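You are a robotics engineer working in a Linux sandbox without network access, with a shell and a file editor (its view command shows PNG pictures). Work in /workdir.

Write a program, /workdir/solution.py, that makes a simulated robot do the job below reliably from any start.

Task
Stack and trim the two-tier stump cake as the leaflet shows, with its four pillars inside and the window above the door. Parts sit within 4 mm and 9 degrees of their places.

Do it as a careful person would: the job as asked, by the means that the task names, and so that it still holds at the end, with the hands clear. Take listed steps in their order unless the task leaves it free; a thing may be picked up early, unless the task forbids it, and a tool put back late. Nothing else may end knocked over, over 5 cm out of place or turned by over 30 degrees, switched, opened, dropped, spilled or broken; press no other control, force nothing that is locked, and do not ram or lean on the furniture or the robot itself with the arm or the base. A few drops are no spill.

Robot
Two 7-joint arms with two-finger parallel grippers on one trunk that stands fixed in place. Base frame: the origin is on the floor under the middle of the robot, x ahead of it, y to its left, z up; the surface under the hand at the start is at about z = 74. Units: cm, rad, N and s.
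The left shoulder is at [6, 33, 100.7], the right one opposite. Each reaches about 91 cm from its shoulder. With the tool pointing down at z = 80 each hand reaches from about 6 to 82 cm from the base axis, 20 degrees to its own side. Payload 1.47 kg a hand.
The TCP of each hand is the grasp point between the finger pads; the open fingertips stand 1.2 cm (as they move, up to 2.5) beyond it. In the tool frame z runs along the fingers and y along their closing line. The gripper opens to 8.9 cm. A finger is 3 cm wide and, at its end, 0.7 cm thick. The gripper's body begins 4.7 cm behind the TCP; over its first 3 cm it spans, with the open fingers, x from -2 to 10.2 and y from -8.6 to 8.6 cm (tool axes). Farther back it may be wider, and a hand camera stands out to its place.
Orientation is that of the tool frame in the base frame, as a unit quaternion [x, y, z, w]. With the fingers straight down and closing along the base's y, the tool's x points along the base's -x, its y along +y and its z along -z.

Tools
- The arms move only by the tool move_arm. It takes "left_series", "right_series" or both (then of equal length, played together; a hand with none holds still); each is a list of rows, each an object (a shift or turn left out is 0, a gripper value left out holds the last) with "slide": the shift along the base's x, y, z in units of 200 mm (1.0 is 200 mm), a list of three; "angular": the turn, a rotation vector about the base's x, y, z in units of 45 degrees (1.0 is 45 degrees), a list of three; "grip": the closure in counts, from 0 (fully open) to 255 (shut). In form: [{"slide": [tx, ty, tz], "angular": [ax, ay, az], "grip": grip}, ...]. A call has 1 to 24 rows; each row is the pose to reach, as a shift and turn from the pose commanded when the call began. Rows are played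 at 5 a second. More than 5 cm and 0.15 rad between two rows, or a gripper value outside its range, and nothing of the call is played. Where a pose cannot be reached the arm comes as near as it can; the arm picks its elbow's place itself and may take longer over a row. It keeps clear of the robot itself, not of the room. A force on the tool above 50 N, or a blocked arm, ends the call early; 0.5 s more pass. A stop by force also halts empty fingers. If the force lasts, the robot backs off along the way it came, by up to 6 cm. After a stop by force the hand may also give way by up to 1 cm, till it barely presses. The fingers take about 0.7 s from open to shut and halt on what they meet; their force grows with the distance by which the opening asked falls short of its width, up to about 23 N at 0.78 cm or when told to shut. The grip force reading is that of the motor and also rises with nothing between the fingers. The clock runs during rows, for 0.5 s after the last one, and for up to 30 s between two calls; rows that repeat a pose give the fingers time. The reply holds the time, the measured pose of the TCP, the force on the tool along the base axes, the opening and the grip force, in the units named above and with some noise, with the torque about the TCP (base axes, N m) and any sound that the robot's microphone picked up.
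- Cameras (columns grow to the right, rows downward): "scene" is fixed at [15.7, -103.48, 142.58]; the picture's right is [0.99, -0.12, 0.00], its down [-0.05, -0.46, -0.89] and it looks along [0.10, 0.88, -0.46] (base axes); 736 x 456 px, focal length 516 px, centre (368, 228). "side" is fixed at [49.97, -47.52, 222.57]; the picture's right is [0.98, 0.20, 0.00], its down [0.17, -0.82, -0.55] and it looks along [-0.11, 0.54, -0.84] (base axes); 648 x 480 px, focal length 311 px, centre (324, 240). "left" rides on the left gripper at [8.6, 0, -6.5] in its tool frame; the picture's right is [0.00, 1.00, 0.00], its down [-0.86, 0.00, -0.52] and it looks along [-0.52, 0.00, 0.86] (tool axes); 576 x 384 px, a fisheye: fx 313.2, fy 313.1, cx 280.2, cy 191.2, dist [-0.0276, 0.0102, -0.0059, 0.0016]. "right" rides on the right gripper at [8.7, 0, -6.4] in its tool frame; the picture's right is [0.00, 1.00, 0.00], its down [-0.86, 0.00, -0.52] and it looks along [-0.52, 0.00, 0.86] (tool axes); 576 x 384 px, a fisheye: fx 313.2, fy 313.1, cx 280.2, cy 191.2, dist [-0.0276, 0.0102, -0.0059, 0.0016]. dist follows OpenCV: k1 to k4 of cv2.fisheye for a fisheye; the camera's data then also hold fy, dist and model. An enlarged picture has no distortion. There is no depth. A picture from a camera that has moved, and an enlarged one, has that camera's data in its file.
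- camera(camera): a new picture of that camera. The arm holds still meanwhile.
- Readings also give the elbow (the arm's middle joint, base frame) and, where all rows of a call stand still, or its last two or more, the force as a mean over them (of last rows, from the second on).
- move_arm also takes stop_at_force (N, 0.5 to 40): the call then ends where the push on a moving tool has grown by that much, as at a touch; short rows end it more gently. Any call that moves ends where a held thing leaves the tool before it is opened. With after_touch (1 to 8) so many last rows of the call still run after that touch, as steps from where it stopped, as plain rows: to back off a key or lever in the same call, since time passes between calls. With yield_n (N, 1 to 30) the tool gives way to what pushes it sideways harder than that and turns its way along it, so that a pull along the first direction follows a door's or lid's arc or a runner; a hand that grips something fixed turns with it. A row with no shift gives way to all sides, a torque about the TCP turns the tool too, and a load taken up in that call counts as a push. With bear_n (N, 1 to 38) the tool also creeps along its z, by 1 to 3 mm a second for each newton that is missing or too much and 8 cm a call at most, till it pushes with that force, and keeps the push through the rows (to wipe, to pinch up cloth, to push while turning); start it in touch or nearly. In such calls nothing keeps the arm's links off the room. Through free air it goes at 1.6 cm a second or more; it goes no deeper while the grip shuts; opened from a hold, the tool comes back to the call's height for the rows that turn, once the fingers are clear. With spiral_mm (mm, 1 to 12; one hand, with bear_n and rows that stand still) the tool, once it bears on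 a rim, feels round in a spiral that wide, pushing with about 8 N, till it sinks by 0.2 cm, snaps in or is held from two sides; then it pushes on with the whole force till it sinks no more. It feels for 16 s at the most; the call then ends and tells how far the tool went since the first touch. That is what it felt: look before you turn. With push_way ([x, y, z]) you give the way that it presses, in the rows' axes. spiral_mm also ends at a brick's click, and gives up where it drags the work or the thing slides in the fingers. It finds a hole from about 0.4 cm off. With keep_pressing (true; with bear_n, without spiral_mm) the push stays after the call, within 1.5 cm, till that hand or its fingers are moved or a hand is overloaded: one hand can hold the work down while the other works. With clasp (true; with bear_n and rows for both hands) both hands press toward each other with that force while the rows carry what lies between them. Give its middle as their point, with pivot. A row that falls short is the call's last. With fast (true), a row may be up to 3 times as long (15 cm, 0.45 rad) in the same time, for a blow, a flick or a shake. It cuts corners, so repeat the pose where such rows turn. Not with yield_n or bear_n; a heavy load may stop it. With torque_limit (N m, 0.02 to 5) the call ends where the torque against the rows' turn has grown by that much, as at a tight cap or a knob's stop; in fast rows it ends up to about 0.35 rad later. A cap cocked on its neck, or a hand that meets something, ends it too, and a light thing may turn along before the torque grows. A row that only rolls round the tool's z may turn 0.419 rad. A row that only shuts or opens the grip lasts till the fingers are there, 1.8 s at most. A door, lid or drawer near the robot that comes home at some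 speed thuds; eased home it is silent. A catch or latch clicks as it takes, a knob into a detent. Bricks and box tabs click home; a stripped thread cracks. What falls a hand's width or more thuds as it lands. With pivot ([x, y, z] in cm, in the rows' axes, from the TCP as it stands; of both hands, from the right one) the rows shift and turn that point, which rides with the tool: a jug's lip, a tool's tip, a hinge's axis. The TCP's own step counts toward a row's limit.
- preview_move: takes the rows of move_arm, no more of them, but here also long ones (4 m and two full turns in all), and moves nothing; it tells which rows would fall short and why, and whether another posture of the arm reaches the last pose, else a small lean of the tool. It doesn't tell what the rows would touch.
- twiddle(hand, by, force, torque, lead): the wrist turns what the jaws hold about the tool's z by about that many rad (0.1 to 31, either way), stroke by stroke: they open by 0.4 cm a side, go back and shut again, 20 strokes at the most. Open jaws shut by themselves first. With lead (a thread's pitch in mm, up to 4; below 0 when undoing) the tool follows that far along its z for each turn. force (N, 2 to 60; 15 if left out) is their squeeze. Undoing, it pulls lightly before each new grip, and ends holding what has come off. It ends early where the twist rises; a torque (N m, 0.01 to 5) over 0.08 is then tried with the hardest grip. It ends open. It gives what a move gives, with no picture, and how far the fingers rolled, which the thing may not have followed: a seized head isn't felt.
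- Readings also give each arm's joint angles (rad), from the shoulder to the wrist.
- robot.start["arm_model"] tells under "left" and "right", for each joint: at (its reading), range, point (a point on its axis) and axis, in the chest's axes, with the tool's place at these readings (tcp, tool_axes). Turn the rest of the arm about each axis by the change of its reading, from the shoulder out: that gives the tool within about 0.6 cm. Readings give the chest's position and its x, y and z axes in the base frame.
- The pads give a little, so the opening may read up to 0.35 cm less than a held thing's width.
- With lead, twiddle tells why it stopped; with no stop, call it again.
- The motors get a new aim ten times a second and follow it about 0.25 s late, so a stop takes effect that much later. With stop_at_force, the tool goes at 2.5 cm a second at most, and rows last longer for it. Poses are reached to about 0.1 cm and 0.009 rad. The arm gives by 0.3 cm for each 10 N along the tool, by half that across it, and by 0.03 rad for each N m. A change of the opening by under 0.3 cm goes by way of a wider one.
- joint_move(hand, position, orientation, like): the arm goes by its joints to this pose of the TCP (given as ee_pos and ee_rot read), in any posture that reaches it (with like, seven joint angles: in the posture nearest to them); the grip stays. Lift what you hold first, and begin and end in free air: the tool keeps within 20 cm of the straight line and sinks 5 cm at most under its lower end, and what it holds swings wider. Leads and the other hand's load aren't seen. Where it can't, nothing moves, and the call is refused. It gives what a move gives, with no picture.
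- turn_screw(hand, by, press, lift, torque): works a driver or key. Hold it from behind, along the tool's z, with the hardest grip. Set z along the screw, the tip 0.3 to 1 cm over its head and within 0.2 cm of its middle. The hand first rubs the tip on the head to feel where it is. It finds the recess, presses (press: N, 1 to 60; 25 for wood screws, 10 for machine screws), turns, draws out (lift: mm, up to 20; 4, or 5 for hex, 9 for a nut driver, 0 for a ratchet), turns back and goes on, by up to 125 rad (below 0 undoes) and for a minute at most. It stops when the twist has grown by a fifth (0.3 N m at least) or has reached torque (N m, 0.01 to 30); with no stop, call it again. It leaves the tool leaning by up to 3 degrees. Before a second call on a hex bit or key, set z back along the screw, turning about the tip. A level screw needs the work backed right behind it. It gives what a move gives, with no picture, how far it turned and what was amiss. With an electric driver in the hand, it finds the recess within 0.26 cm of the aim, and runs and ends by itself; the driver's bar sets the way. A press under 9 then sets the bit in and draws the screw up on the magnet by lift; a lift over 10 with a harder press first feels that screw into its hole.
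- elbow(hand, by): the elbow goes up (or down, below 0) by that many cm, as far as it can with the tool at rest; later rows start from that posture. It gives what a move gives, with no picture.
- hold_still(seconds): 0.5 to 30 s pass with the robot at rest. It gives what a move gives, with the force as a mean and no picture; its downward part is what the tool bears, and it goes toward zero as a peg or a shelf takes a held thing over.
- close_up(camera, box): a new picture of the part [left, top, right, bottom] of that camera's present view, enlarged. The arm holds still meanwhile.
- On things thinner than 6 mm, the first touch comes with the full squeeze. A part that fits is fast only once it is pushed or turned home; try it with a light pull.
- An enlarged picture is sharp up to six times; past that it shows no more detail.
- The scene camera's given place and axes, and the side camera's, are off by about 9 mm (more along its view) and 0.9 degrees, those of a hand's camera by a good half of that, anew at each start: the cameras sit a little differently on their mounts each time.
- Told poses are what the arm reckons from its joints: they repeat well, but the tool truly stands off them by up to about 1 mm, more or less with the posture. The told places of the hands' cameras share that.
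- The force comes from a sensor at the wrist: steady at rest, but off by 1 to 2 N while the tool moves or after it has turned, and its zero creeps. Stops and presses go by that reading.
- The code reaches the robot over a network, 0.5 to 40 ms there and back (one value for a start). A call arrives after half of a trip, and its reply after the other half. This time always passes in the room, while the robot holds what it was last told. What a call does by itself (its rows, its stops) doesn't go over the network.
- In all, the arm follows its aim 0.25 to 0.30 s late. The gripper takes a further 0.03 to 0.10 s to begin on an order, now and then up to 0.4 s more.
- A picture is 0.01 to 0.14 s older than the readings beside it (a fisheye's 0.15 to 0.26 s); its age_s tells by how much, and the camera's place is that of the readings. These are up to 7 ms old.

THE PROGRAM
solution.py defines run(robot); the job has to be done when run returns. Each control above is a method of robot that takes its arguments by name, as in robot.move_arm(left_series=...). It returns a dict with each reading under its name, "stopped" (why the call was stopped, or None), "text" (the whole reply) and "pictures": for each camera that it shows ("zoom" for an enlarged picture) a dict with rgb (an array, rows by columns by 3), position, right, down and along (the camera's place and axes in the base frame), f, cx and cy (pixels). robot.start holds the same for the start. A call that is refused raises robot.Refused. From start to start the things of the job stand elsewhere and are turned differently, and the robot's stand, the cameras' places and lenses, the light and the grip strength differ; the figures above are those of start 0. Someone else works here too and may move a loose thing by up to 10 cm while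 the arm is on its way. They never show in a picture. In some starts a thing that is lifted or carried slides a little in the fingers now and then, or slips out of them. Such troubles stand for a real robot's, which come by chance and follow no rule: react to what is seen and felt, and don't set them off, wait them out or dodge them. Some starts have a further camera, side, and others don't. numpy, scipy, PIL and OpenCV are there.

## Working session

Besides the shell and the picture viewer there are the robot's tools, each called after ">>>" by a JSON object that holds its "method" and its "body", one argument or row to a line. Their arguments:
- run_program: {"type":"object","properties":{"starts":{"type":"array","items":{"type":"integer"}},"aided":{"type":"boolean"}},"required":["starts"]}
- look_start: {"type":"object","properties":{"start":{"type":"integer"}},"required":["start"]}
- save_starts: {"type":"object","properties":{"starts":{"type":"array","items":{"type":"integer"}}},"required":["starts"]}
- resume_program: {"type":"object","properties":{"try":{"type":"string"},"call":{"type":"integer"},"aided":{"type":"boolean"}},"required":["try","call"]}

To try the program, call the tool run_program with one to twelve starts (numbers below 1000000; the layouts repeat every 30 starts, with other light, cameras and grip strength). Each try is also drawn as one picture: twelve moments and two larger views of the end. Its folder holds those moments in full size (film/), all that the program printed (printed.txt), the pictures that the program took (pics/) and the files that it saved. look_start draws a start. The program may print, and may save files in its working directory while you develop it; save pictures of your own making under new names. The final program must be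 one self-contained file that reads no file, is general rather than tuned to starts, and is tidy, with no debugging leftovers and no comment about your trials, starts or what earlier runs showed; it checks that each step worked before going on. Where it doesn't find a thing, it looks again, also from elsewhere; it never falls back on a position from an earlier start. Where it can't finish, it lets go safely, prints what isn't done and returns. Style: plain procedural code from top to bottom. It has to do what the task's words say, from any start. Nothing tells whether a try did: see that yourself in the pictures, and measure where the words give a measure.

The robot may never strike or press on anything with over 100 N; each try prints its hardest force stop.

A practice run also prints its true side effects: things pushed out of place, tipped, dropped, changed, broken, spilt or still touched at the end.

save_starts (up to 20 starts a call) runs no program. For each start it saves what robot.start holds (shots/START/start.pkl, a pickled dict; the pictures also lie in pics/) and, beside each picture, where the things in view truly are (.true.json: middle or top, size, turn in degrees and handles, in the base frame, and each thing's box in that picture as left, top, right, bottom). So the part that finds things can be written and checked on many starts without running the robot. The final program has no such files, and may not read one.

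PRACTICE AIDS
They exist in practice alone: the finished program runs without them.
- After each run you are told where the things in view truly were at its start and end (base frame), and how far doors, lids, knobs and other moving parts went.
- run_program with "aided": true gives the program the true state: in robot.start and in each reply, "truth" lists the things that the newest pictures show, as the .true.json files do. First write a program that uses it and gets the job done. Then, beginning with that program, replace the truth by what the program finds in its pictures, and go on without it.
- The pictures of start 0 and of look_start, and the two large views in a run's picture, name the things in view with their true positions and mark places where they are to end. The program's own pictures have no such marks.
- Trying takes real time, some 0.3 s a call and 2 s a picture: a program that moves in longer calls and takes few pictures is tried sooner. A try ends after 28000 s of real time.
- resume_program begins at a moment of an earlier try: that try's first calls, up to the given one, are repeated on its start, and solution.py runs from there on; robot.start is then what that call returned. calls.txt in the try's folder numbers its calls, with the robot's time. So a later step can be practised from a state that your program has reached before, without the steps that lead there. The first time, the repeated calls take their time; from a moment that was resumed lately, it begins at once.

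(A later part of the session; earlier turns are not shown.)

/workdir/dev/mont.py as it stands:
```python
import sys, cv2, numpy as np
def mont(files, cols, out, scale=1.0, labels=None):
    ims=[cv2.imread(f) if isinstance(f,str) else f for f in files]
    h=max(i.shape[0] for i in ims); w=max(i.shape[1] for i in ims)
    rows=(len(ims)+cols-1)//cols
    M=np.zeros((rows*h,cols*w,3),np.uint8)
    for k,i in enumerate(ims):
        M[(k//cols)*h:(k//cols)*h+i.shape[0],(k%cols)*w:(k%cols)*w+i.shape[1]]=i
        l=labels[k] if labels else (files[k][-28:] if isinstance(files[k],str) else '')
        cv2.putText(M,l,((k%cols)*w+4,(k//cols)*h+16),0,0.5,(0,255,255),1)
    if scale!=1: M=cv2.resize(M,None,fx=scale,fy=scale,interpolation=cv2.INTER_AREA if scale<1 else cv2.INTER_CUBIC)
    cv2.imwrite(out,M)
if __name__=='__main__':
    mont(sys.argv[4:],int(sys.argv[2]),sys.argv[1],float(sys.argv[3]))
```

View /tmp/m1.png

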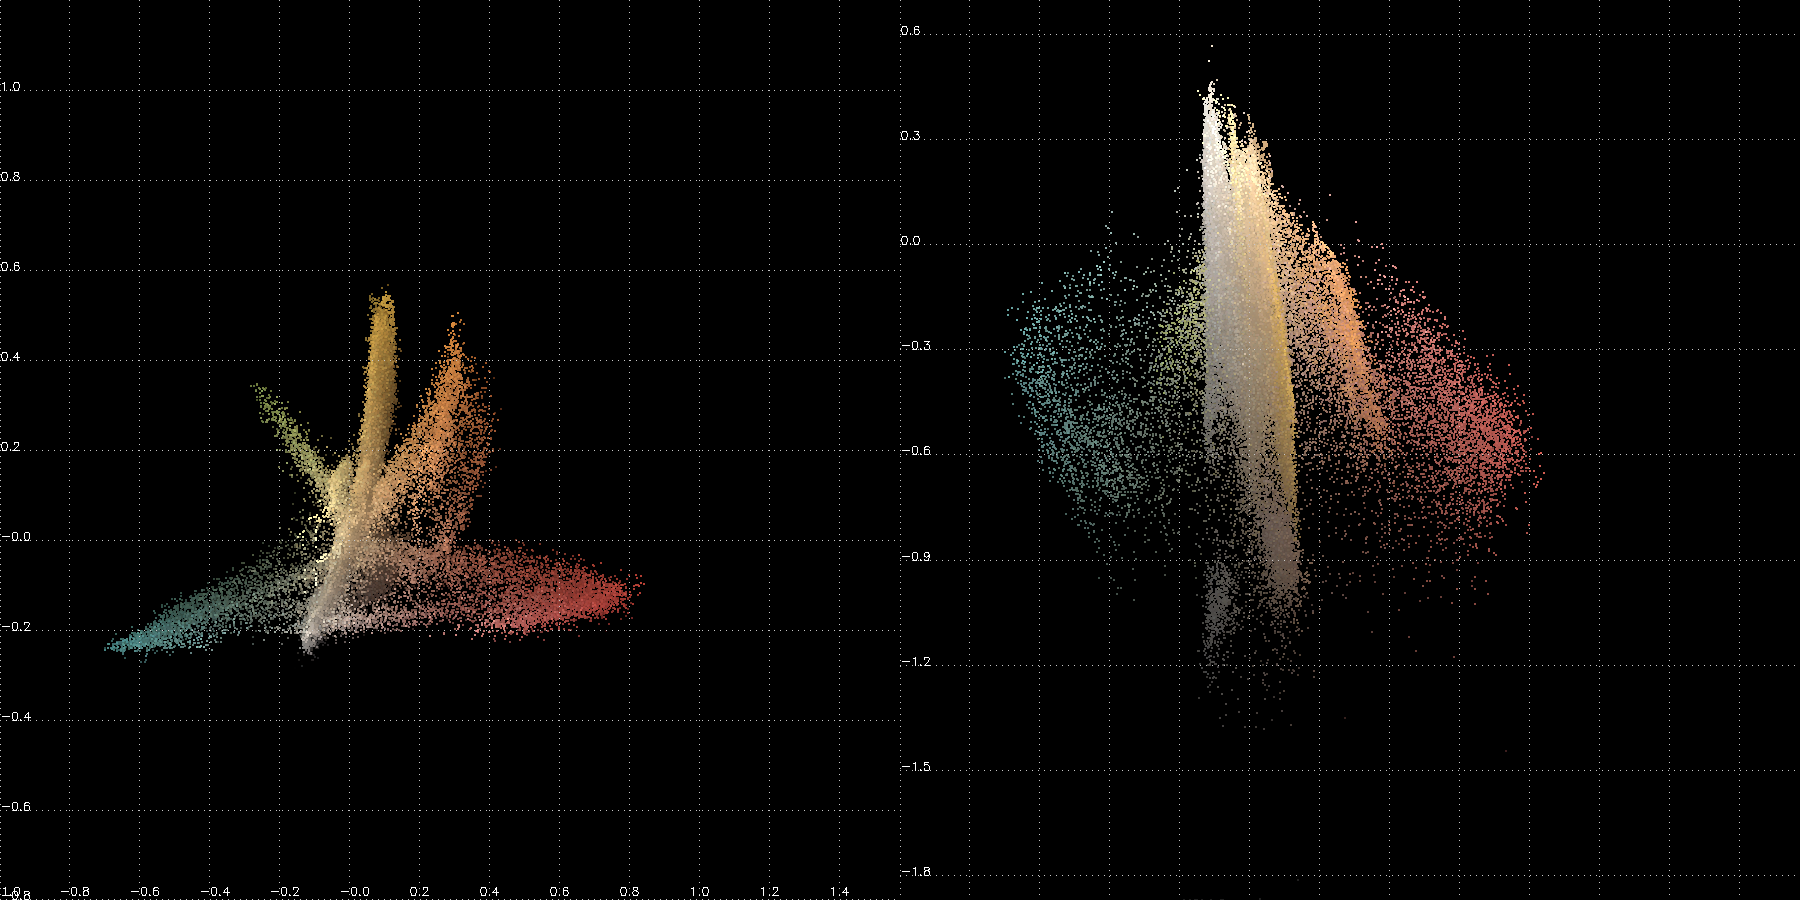

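```bash
cd /workdir; ls; ls dev; wc -l dev/*.py; cat dev/xlib.py; cat dev/kin.py; cat dev/olib.py
```

```text
dev
pics
runs
shots
solution.py
start0
cal1l.npy
cal1r.npy
kin.py
mont.py
olib.py
truth.py
x1.py
x2.py
x3.py
x4.py
xlib.py
   28 dev/kin.py
   14 dev/mont.py
   87 dev/olib.py
   12 dev/truth.py
   24 dev/x1.py
   25 dev/x2.py
   63 dev/x3.py
   38 dev/x4.py
   77 dev/xlib.py
  368 total
import math, pickle, time
import numpy as np
import cv2
from scipy.spatial.transform import Rotation as Rot
class S: pass
LOG=[]
def rv(v): return Rot.from_rotvec(np.asarray(v,float)).as_matrix()
def logr(R): return Rot.from_matrix(R).as_rotvec()
DOWN=np.diag([-1.,1,-1])
def tool(yaw=0,pitch=0,roll=0):
    # yaw: heading (deg) in which the camera looks; pitch: fingers lean toward that heading
    return rv([0,0,math.radians(yaw)])@rv([0,-math.radians(pitch),0])@rv([math.radians(roll),0,0])@DOWN
def call(name,**kw):
    t=time.time()
    r=getattr(S.robot,name)(**kw)
    for k,v in r.items():
        if k not in('pictures','text'): S.last[k]=v
    LOG.append((name,kw,{k:(v if k!='pictures' else {a:{c:d for c,d in b.items() if c!='rgb'} for a,b in v.items()}) for k,v in r.items()},dict(S.last),time.time()-t))
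    return r
def pose(h): return np.array(S.last[h+'_ee_pos'],float),Rot.from_quat(S.last[h+'_ee_rot']).as_matrix()
def init(robot):
    S.robot=robot; S.last={k:v for k,v in robot.start.items() if k!='pictures'}
    S.cmd={h:pose(h) for h in('left','right')}
def truth(name):
    return [t for t in S.truth if t['name'].endswith(name)]
def goto(h,p=None,R=None,grip=None,step=4.5,turn=None,hold=0,**kw):
    p0,R0=S.cmd[h]
    p=p0 if p is None else np.array(p,float); R=R0 if R is None else R
    w=logr(R@R0.T) if turn is None else np.array(turn)
    n=max(1,math.ceil(np.linalg.norm(p-p0)/step),math.ceil(np.linalg.norm(w)/0.14))
    i=0
    while i<n:
        m=min(20,n-i)
        rows=[{'slide':((p-p0)*k/n/20).tolist(),'angular':(w*k/n/(math.pi/4)).tolist()} for k in range(1,m+1)]
        if i+m==n: rows+=[dict(rows[-1]) for _ in range(hold)]
        if grip is not None:
            for r in rows: r['grip']=int(grip)
        r=call('move_arm',**{h+'_series':rows},**kw)
        i+=m
        if r['stopped']:
            print('STOP',r['stopped'][:60]); S.cmd[h]=pose(h); return r
    S.cmd[h]=(p,R)
    e=np.linalg.norm(pose(h)[0]-p); a=np.linalg.norm(logr(pose(h)[1]@R.T))
    if e>0.3 or a>0.03:
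        print('SHORT',h,p,round(e,2),round(a,2)); S.cmd[h]=pose(h)
    return r
def jmove(h,p,R,like=None):
    kw={} if like is None else {'like':[float(x) for x in like]}
    r=call('joint_move',hand=h,position=[float(x) for x in p],orientation=Rot.from_matrix(R).as_quat().tolist(),**kw)
    S.cmd[h]=(np.array(p,float),R); return r
CAMP=np.array([8.65,0,-6.45]); CAMZ=np.array([-0.5167,0,0.8562])
def view(h,target,dist,yaw,pitch,roll=0,up=0):
    R=tool(yaw,pitch,roll)
    d=R@rv([0,math.radians(-up),0])@CAMZ
    return np.array(target)-d*dist-R@CAMP,R
def project(pic,P):
    d=np.atleast_2d(P)-pic['position']
    x,y,z=d@pic['right'],d@pic['down'],d@pic['along']
    if 'dist' in pic:
        r=np.hypot(x,y)+1e-9; th=np.arctan2(r,z); k=pic['dist']
        td=th*(1+k[0]*th**2+k[1]*th**4+k[2]*th**6+k[3]*th**8)
        return np.stack([pic['f']*td*x/r+pic['cx'],pic['fy']*td*y/r+pic['cy']],-1)
    return np.stack([pic['f']*x/z+pic['cx'],pic['f']*y/z+pic['cy']],-1)
def snap(h):
    r=call('camera',camera=h); return r['pictures'][h]
def campic(h):
    p,R=pose(h); 
    return dict(position=p+R@CAMP,right=R@[0,1,0],down=R@[-0.8562,0,-0.5167],along=R@CAMZ,f=313.2,fy=313.1,cx=280.2,cy=191.2,dist=[-0.0276,0.0102,-0.0059,0.0016])
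def zoom(h,P,rad):
    c=campic(h); u=project(c,np.array(P,float))[0]; s=max(48,313*rad/np.linalg.norm(np.array(P)-c['position']))
    box=[int(max(0,u[0]-s)),int(max(0,u[1]-s)),int(min(576,u[0]+s)),int(min(384,u[1]+s))]
    try: r=call('close_up',camera=h,box=box)
    except S.robot.Refused as e: print('refused',e,box); return
    return r['pictures']['zoom']
def finish():
    pickle.dump((LOG,{k:v for k,v in S.robot.start.items() if k!='pictures'}),open('log.pkl','wb'))
    print('calls',len(LOG),'real',sum(l[-1] for l in LOG))
def fk(h,q):
    m=S.robot.start['arm_model'][h]
    R=np.eye(3); t=np.array(S.robot.start['chest position'],float); pts=[]; axs=[]
    for a,p,d in zip(np.array(m['axis']),np.array(m['point']),np.array(q)-m['at']):
        a=a/np.linalg.norm(a); pts.append(R@p+t); axs.append(R@a)
        Q=rv(a*d); t=t+R@(p-Q@p); R=R@Q
    return R@m['tcp']+t,R@np.array(m['tool_axes']).T,np.array(pts),np.array(axs)
def ik(h,p,R,q,ref=None):
    m=S.robot.start['arm_model'][h]; lim=np.array(m['range']); q=np.array(q,float)
    for i in range(80):
        pp,RR,pts,axs=fk(h,q); e=np.r_[(p-pp)/30,logr(R@RR.T)]
        J=np.vstack([np.cross(axs,pp-pts).T/30,axs.T]); Ji=J.T@np.linalg.inv(J@J.T+1e-3*np.eye(6))
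        dq=Ji@e
        if ref is not None and i<60: dq+=(np.eye(7)-Ji@J)@((ref-q)*np.array([.1,.3,.3,0,.3,0,0]))
        dq*=min(1,0.4/max(abs(dq).max(),1e-9)); q=np.clip(q+dq,lim[:,0]+.1,lim[:,1]-.1)
    return q,np.linalg.norm(e)
def jgo(h,p,R):
    best=None
    for q7 in(-2.4,0,2.4):
        s=np.array([math.atan2(p[1]-(33 if h=='left' else -33),p[0]-6)*(-1 if h=='left' else 1),0,0,1.8,0,1.3,q7])
        q,e=ik(h,np.array(p,float),R,s,s)
        c=e*100+np.abs(q-s)[:6].sum()+.05*abs(q[6]-S.last[h+'_joint angles'][6])
        if best is None or c<best[0]: best=(c,q,e)
    try: r=jmove(h,p,R,best[1])
    except S.robot.Refused as e: print('REF',e,best); return

    call('hold_still',seconds=0.5)
    return r
import json,glob,math,pickle,cv2,numpy as np,sys
from scipy.spatial.transform import Rotation as Rot
from scipy.optimize import least_squares
from scipy import ndimage as ndi
from mont import mont
np.set_printoptions(precision=3,suppress=True,linewidth=160)
def rv(v): return Rot.from_rotvec(np.asarray(v,float)).as_matrix()
def load(f,cal=None):
    d=json.load(open(f[:-4]+'.json')); d['bgr']=cv2.imread(f)
    d['p0']=np.array(d['position']); R=np.array([d['right'],d['down'],d['along']]).T
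    u,_,v=np.linalg.svd(R); d['R0']=u@v
    return setcal(d,np.zeros(6) if cal is None else cal)
def setcal(d,c):
    d=dict(d); d['p']=d['p0']+d['R0']@c[:3]; d['R']=d['R0']@rv(c[3:]); return d
def project(pic,P):
    d=(np.asarray(P,float)-pic['p'])@pic['R']; x,y,z=d[...,0],d[...,1],d[...,2]
    if 'dist' in pic:
        r=np.hypot(x,y)+1e-9; th=np.arctan2(r,z); k=pic['dist']
        td=th*(1+k[0]*th**2+k[1]*th**4+k[2]*th**6+k[3]*th**8)
        return np.stack([pic['f']*td*x/r+pic['cx'],pic['fy']*td*y/r+pic['cy']],-1)-OFF
    return np.stack([pic['f']*x/z+pic['cx'],pic['f']*y/z+pic['cy']],-1)-OFF
OFF=0.5
def ray(pic,u):
    u=np.asarray(u,float)+OFF
    x=(u[...,0]-pic['cx'])/pic['f']; y=(u[...,1]-pic['cy'])/pic.get('fy',pic['f'])
    if 'dist' in pic:
        td=np.hypot(x,y)+1e-9; th=td.copy(); k=pic['dist']
        for _ in range(6): th=td/(1+k[0]*th**2+k[1]*th**4+k[2]*th**6+k[3]*th**8)
        d=np.stack([np.sin(th)*x/td,np.sin(th)*y/td,np.cos(th)],-1)
    else: d=np.stack([x,y,np.ones_like(x)],-1); d/=np.linalg.norm(d,axis=-1,keepdims=True)
    return d@pic['R'].T
def onz(pic,u,z):
    d=ray(pic,u); return pic['p']+d*((z-pic['p'][2])/d[...,2])[...,None]
def sample(pic,P):
    u=project(pic,P).astype(np.float32)
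    return cv2.remap(pic['bgr'].astype(np.float32),u[...,0],u[...,1],cv2.INTER_LINEAR)
def ortho(pic,o,ex,ey,w,h,res,grid=1.0):
    xs=np.arange(-w/2,w/2,res); ys=np.arange(h/2,-h/2,-res)
    X,Y=np.meshgrid(xs,ys); P=np.array(o)+X[...,None]*np.array(ex)+Y[...,None]*np.array(ey)
    im=sample(pic,P).clip(0,255).astype(np.uint8)
    if grid:
        o2=im.copy()
        for k in np.arange(-20,20,grid):
            c=(255,255,0) if abs(k)<1e-6 else (255,255,255)
            a=int(round((k+w/2)/res)); cv2.line(o2,(a,0),(a,im.shape[0]),c,1)
            a=int(round((h/2-k)/res)); cv2.line(o2,(0,a),(im.shape[1],a),c,1)
        im=cv2.addWeighted(im,0.65,o2,0.35,0)
    return im
def tri(obs):
    A=np.zeros((3,3)); b=np.zeros(3)
    for pic,u in obs:
        d=ray(pic,np.array(u,float)); M=np.eye(3)-np.outer(d,d); A+=M; b+=M@pic['p']
    P=np.linalg.solve(A,b); return P,[np.linalg.norm(project(pic,P)-u) for pic,u in obs]
def rim(pic,c,r):
    c=np.array(c,float)
    for it in range(4):
        a=np.linspace(0,2*np.pi,48,endpoint=False); s=np.linspace(0.3,1.8,76)*r if it<2 else np.linspace(r-.2,r+.2,41)
        D=np.stack([np.cos(a),np.sin(a),0*a],-1)
        g=sample(pic,c+D[:,None]*s[None,:,None])[...,2]
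        g=ndi.gaussian_filter1d(g,1.5,axis=1,order=1,mode='nearest'); i=g[:,1:-1].argmax(1)+1; n=np.arange(48)
        rr=s[i]+(s[1]-s[0])*0.5*(g[n,i-1]-g[n,i+1])/(g[n,i-1]-2*g[n,i]+g[n,i+1]-1e-9)
        Q=c+D*rr[:,None]
        x=least_squares(lambda x:np.hypot(Q[:,0]-x[0],Q[:,1]-x[1])-x[2],[c[0],c[1],r],loss='cauchy',f_scale=0.02).x
        c[:2]=x[:2]; r=x[2]
    return c,r
def darks(pic,c,z,w):
    res=0.05; im=ortho(pic,[c[0],c[1],z],[1,0,0],[0,1,0],w,w,res,0)[...,2]
    m=(im<0.55*np.median(im)).astype(np.uint8); m=ndi.binary_fill_holes(m).astype(np.uint8)
    m=cv2.morphologyEx(m,cv2.MORPH_OPEN,np.ones((7,7)))
    n,l,st,ce=cv2.connectedComponentsWithStats(m)
    return [(np.array([c[0]-w/2+ce[i,0]*res,c[1]+w/2-ce[i,1]*res,z]),np.sqrt(st[i,4]/np.pi)*res) for i in range(1,n) if np.hypot(*(ce[i]*res-w/2))<w/2*0.85 and st[i,4]<2000]
def calib(files,C,yaw,hand='right'):
    obs=[]; Rz=rv([0,0,math.radians(yaw)])
    nom=np.array([[-2.1,0],[2.1,0],[-2.1,4.2],[2.1,4.2],[-5.4,-5.6],[5.4,-5.6]])
    for f in files:
        p=load(f); ds=darks(p,C,84.2,21)
        for c,r in ds:
            c,r=rim(p,c,r); l=(Rz.T@(c-C))[:2]; k=np.linalg.norm(nom-l,axis=1).argmin()
            if np.linalg.norm(nom[k]-l)<1.8 and abs(r-(1.1 if k<4 else .45))<.1: obs.append((p,k,project(p,c),r))
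    def res(x):
        return np.concatenate([project(setcal(p,x[:6]),[x[7+2*k],x[8+2*k],x[6]])-u for p,k,u,r in obs])
    x0=np.r_[np.zeros(6),84.2,(nom@Rz[:2,:2].T+C[:2]).ravel()]
    s=least_squares(res,x0,x_scale='jac'); x=s.x
    print('cal',x[:3],np.degrees(x[3:6]),'z',x[6],'rms',np.sqrt(np.mean(s.fun**2)),len(obs))
    print('sd',np.sqrt(np.diag(np.linalg.inv(s.jac.T@s.jac)))[:9]*np.sqrt(np.mean(s.fun**2)))
    print((x[7:].reshape(-1,2)-C[:2])@Rz[:2,:2]); print([np.median([r for p,k,u,r in obs if k==j]).round(3) for j in range(6)])
    return x
```

View /workdir/start0/pics/000_scene.png

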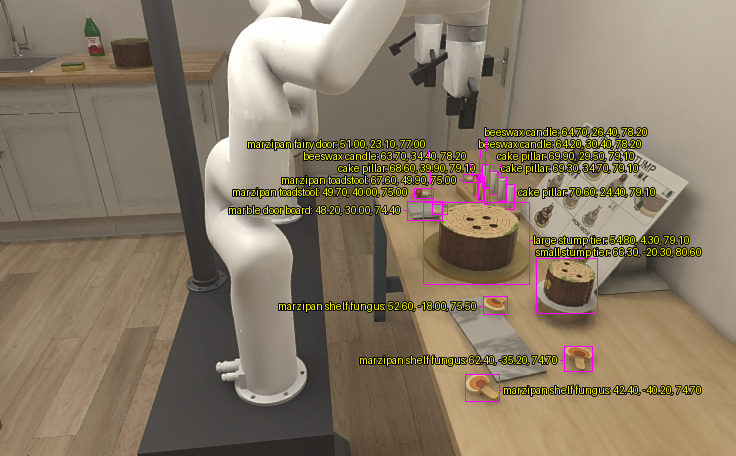

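View /workdir/start0/pics/000_right.png

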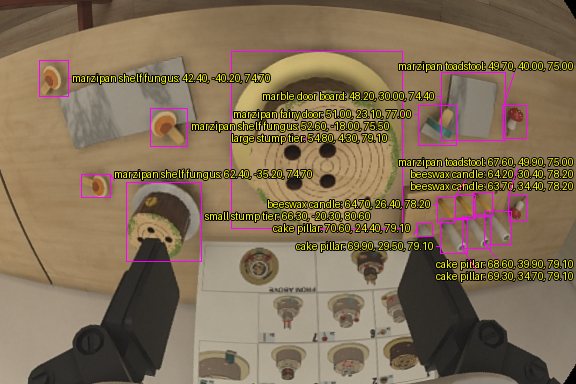

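```bash
cd /workdir; python3 dev/mont.py pics/m1.png 4 0.62 runs/005/*/pics/{072,084,096,108,119,131,141,146}_zoom.png runs/007/*/pics/{009,021,033,050}_zoom.png 2>&1 || (ls runs/005 runs/005/* | head -30)
```

```text
[ WARN:0@0.008] global loadsave.cpp:275 findDecoder imread_('runs/005/*/pics/072_zoom.png'): can't open/read file: check file path/integrity
[ WARN:0@0.008] global loadsave.cpp:275 findDecoder imread_('runs/005/*/pics/084_zoom.png'): can't open/read file: check file path/integrity
[ WARN:0@0.008] global loadsave.cpp:275 findDecoder imread_('runs/005/*/pics/096_zoom.png'): can't open/read file: check file path/integrity
[ WARN:0@0.008] global loadsave.cpp:275 findDecoder imread_('runs/005/*/pics/108_zoom.png'): can't open/read file: check file path/integrity
[ WARN:0@0.008] global loadsave.cpp:275 findDecoder imread_('runs/005/*/pics/119_zoom.png'): can't open/read file: check file path/integrity
[ WARN:0@0.008] global loadsave.cpp:275 findDecoder imread_('runs/005/*/pics/131_zoom.png'): can't open/read file: check file path/integrity
[ WARN:0@0.008] global loadsave.cpp:275 findDecoder imread_('runs/005/*/pics/141_zoom.png'): can't open/read file: check file path/integrity
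[ WARN:0@0.008] global loadsave.cpp:275 findDecoder imread_('runs/005/*/pics/146_zoom.png'): can't open/read file: check file path/integrity
[ WARN:0@0.008] global loadsave.cpp:275 findDecoder imread_('runs/007/*/pics/009_zoom.png'): can't open/read file: check file path/integrity
[ WARN:0@0.008] global loadsave.cpp:275 findDecoder imread_('runs/007/*/pics/021_zoom.png'): can't open/read file: check file path/integrity
[ WARN:0@0.008] global loadsave.cpp:275 findDecoder imread_('runs/007/*/pics/033_zoom.png'): can't open/read file: check file path/integrity
[ WARN:0@0.008] global loadsave.cpp:275 findDecoder imread_('runs/007/*/pics/050_zoom.png'): can't open/read file: check file path/integrity
Traceback (most recent call last):
  File "/workdir/dev/mont.py", line 14, in <module>
    mont(sys.argv[4:],int(sys.argv[2]),sys.argv[1],float(sys.argv[3]))
    ~~~~^^^^^^^^^^^^^^^^^^^^^^^^^^^^^^^^^^^^^^^^^^^^^^^^^^^^^^^^^^^^^^
  File "/workdir/dev/mont.py", line 4, in mont
    h=max(i.shape[0] for i in ims); w=max(i.shape[1] for i in ims)
  File "/workdir/dev/mont.py", line 4, in <genexpr>
    h=max(i.shape[0] for i in ims); w=max(i.shape[1] for i in ims)
          ^^^^^^^
AttributeError: 'NoneType' object has no attribute 'shape'ls: cannot access 'runs/005': No such file or directory
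ls: cannot access 'runs/005/*': No such file or directory
```

```bash
cd /workdir; ls runs; ls runs/005* | head; ls runs/005*/* | head -20; cat dev/mont.py; nproc
```

```text
002_start0
003_start0
004_start1
005_start1
006_start1
007_start1
calls.txt
film
film.png
log.pkl
pics
printed.txt
solution.py
runs/005_start1/calls.txt
runs/005_start1/film.png
runs/005_start1/log.pkl
runs/005_start1/printed.txt
runs/005_start1/solution.py

runs/005_start1/film:
00_0s.png
01_12s.png
02_27s.png
03_47s.png
04_68s.png
05_86s.png
06_107s.png
07_121s.png
08_135s.png
09_151s.png
10_172s.png
11_187s.png

import sys, cv2, numpy as np
def mont(files, cols, out, scale=1.0, labels=None):
    ims=[cv2.imread(f) if isinstance(f,str) else f for f in files]
    h=max(i.shape[0] for i in ims); w=max(i.shape[1] for i in ims)
    rows=(len(ims)+cols-1)//cols
    M=np.zeros((rows*h,cols*w,3),np.uint8)
    for k,i in enumerate(ims):
        M[(k//cols)*h:(k//cols)*h+i.shape[0],(k%cols)*w:(k%cols)*w+i.shape[1]]=i
        l=labels[k] if labels else (files[k][-28:] if isinstance(files[k],str) else '')
        cv2.putText(M,l,((k%cols)*w+4,(k//cols)*h+16),0,0.5,(0,255,255),1)
    if scale!=1: M=cv2.resize(M,None,fx=scale,fy=scale,interpolation=cv2.INTER_AREA if scale<1 else cv2.INTER_CUBIC)
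    cv2.imwrite(out,M)
if __name__=='__main__':
    mont(sys.argv[4:],int(sys.argv[2]),sys.argv[1],float(sys.argv[3]))
2
```

```bash
cd /workdir; python3 dev/mont.py pics/m1.png 4 0.62 runs/005_start1/pics/{072,084,096,108,119,131,141,146}_zoom.png runs/007_start1/pics/{009,021,033,050}_zoom.png; python3 dev/mont.py pics/m2.png 4 0.62 runs/006_start1/pics/{009,0[12]?,03?,075,099,117,136}_zoom.png; ls runs/006_start1/pics/*.png | wc -l
```

```text
43
```

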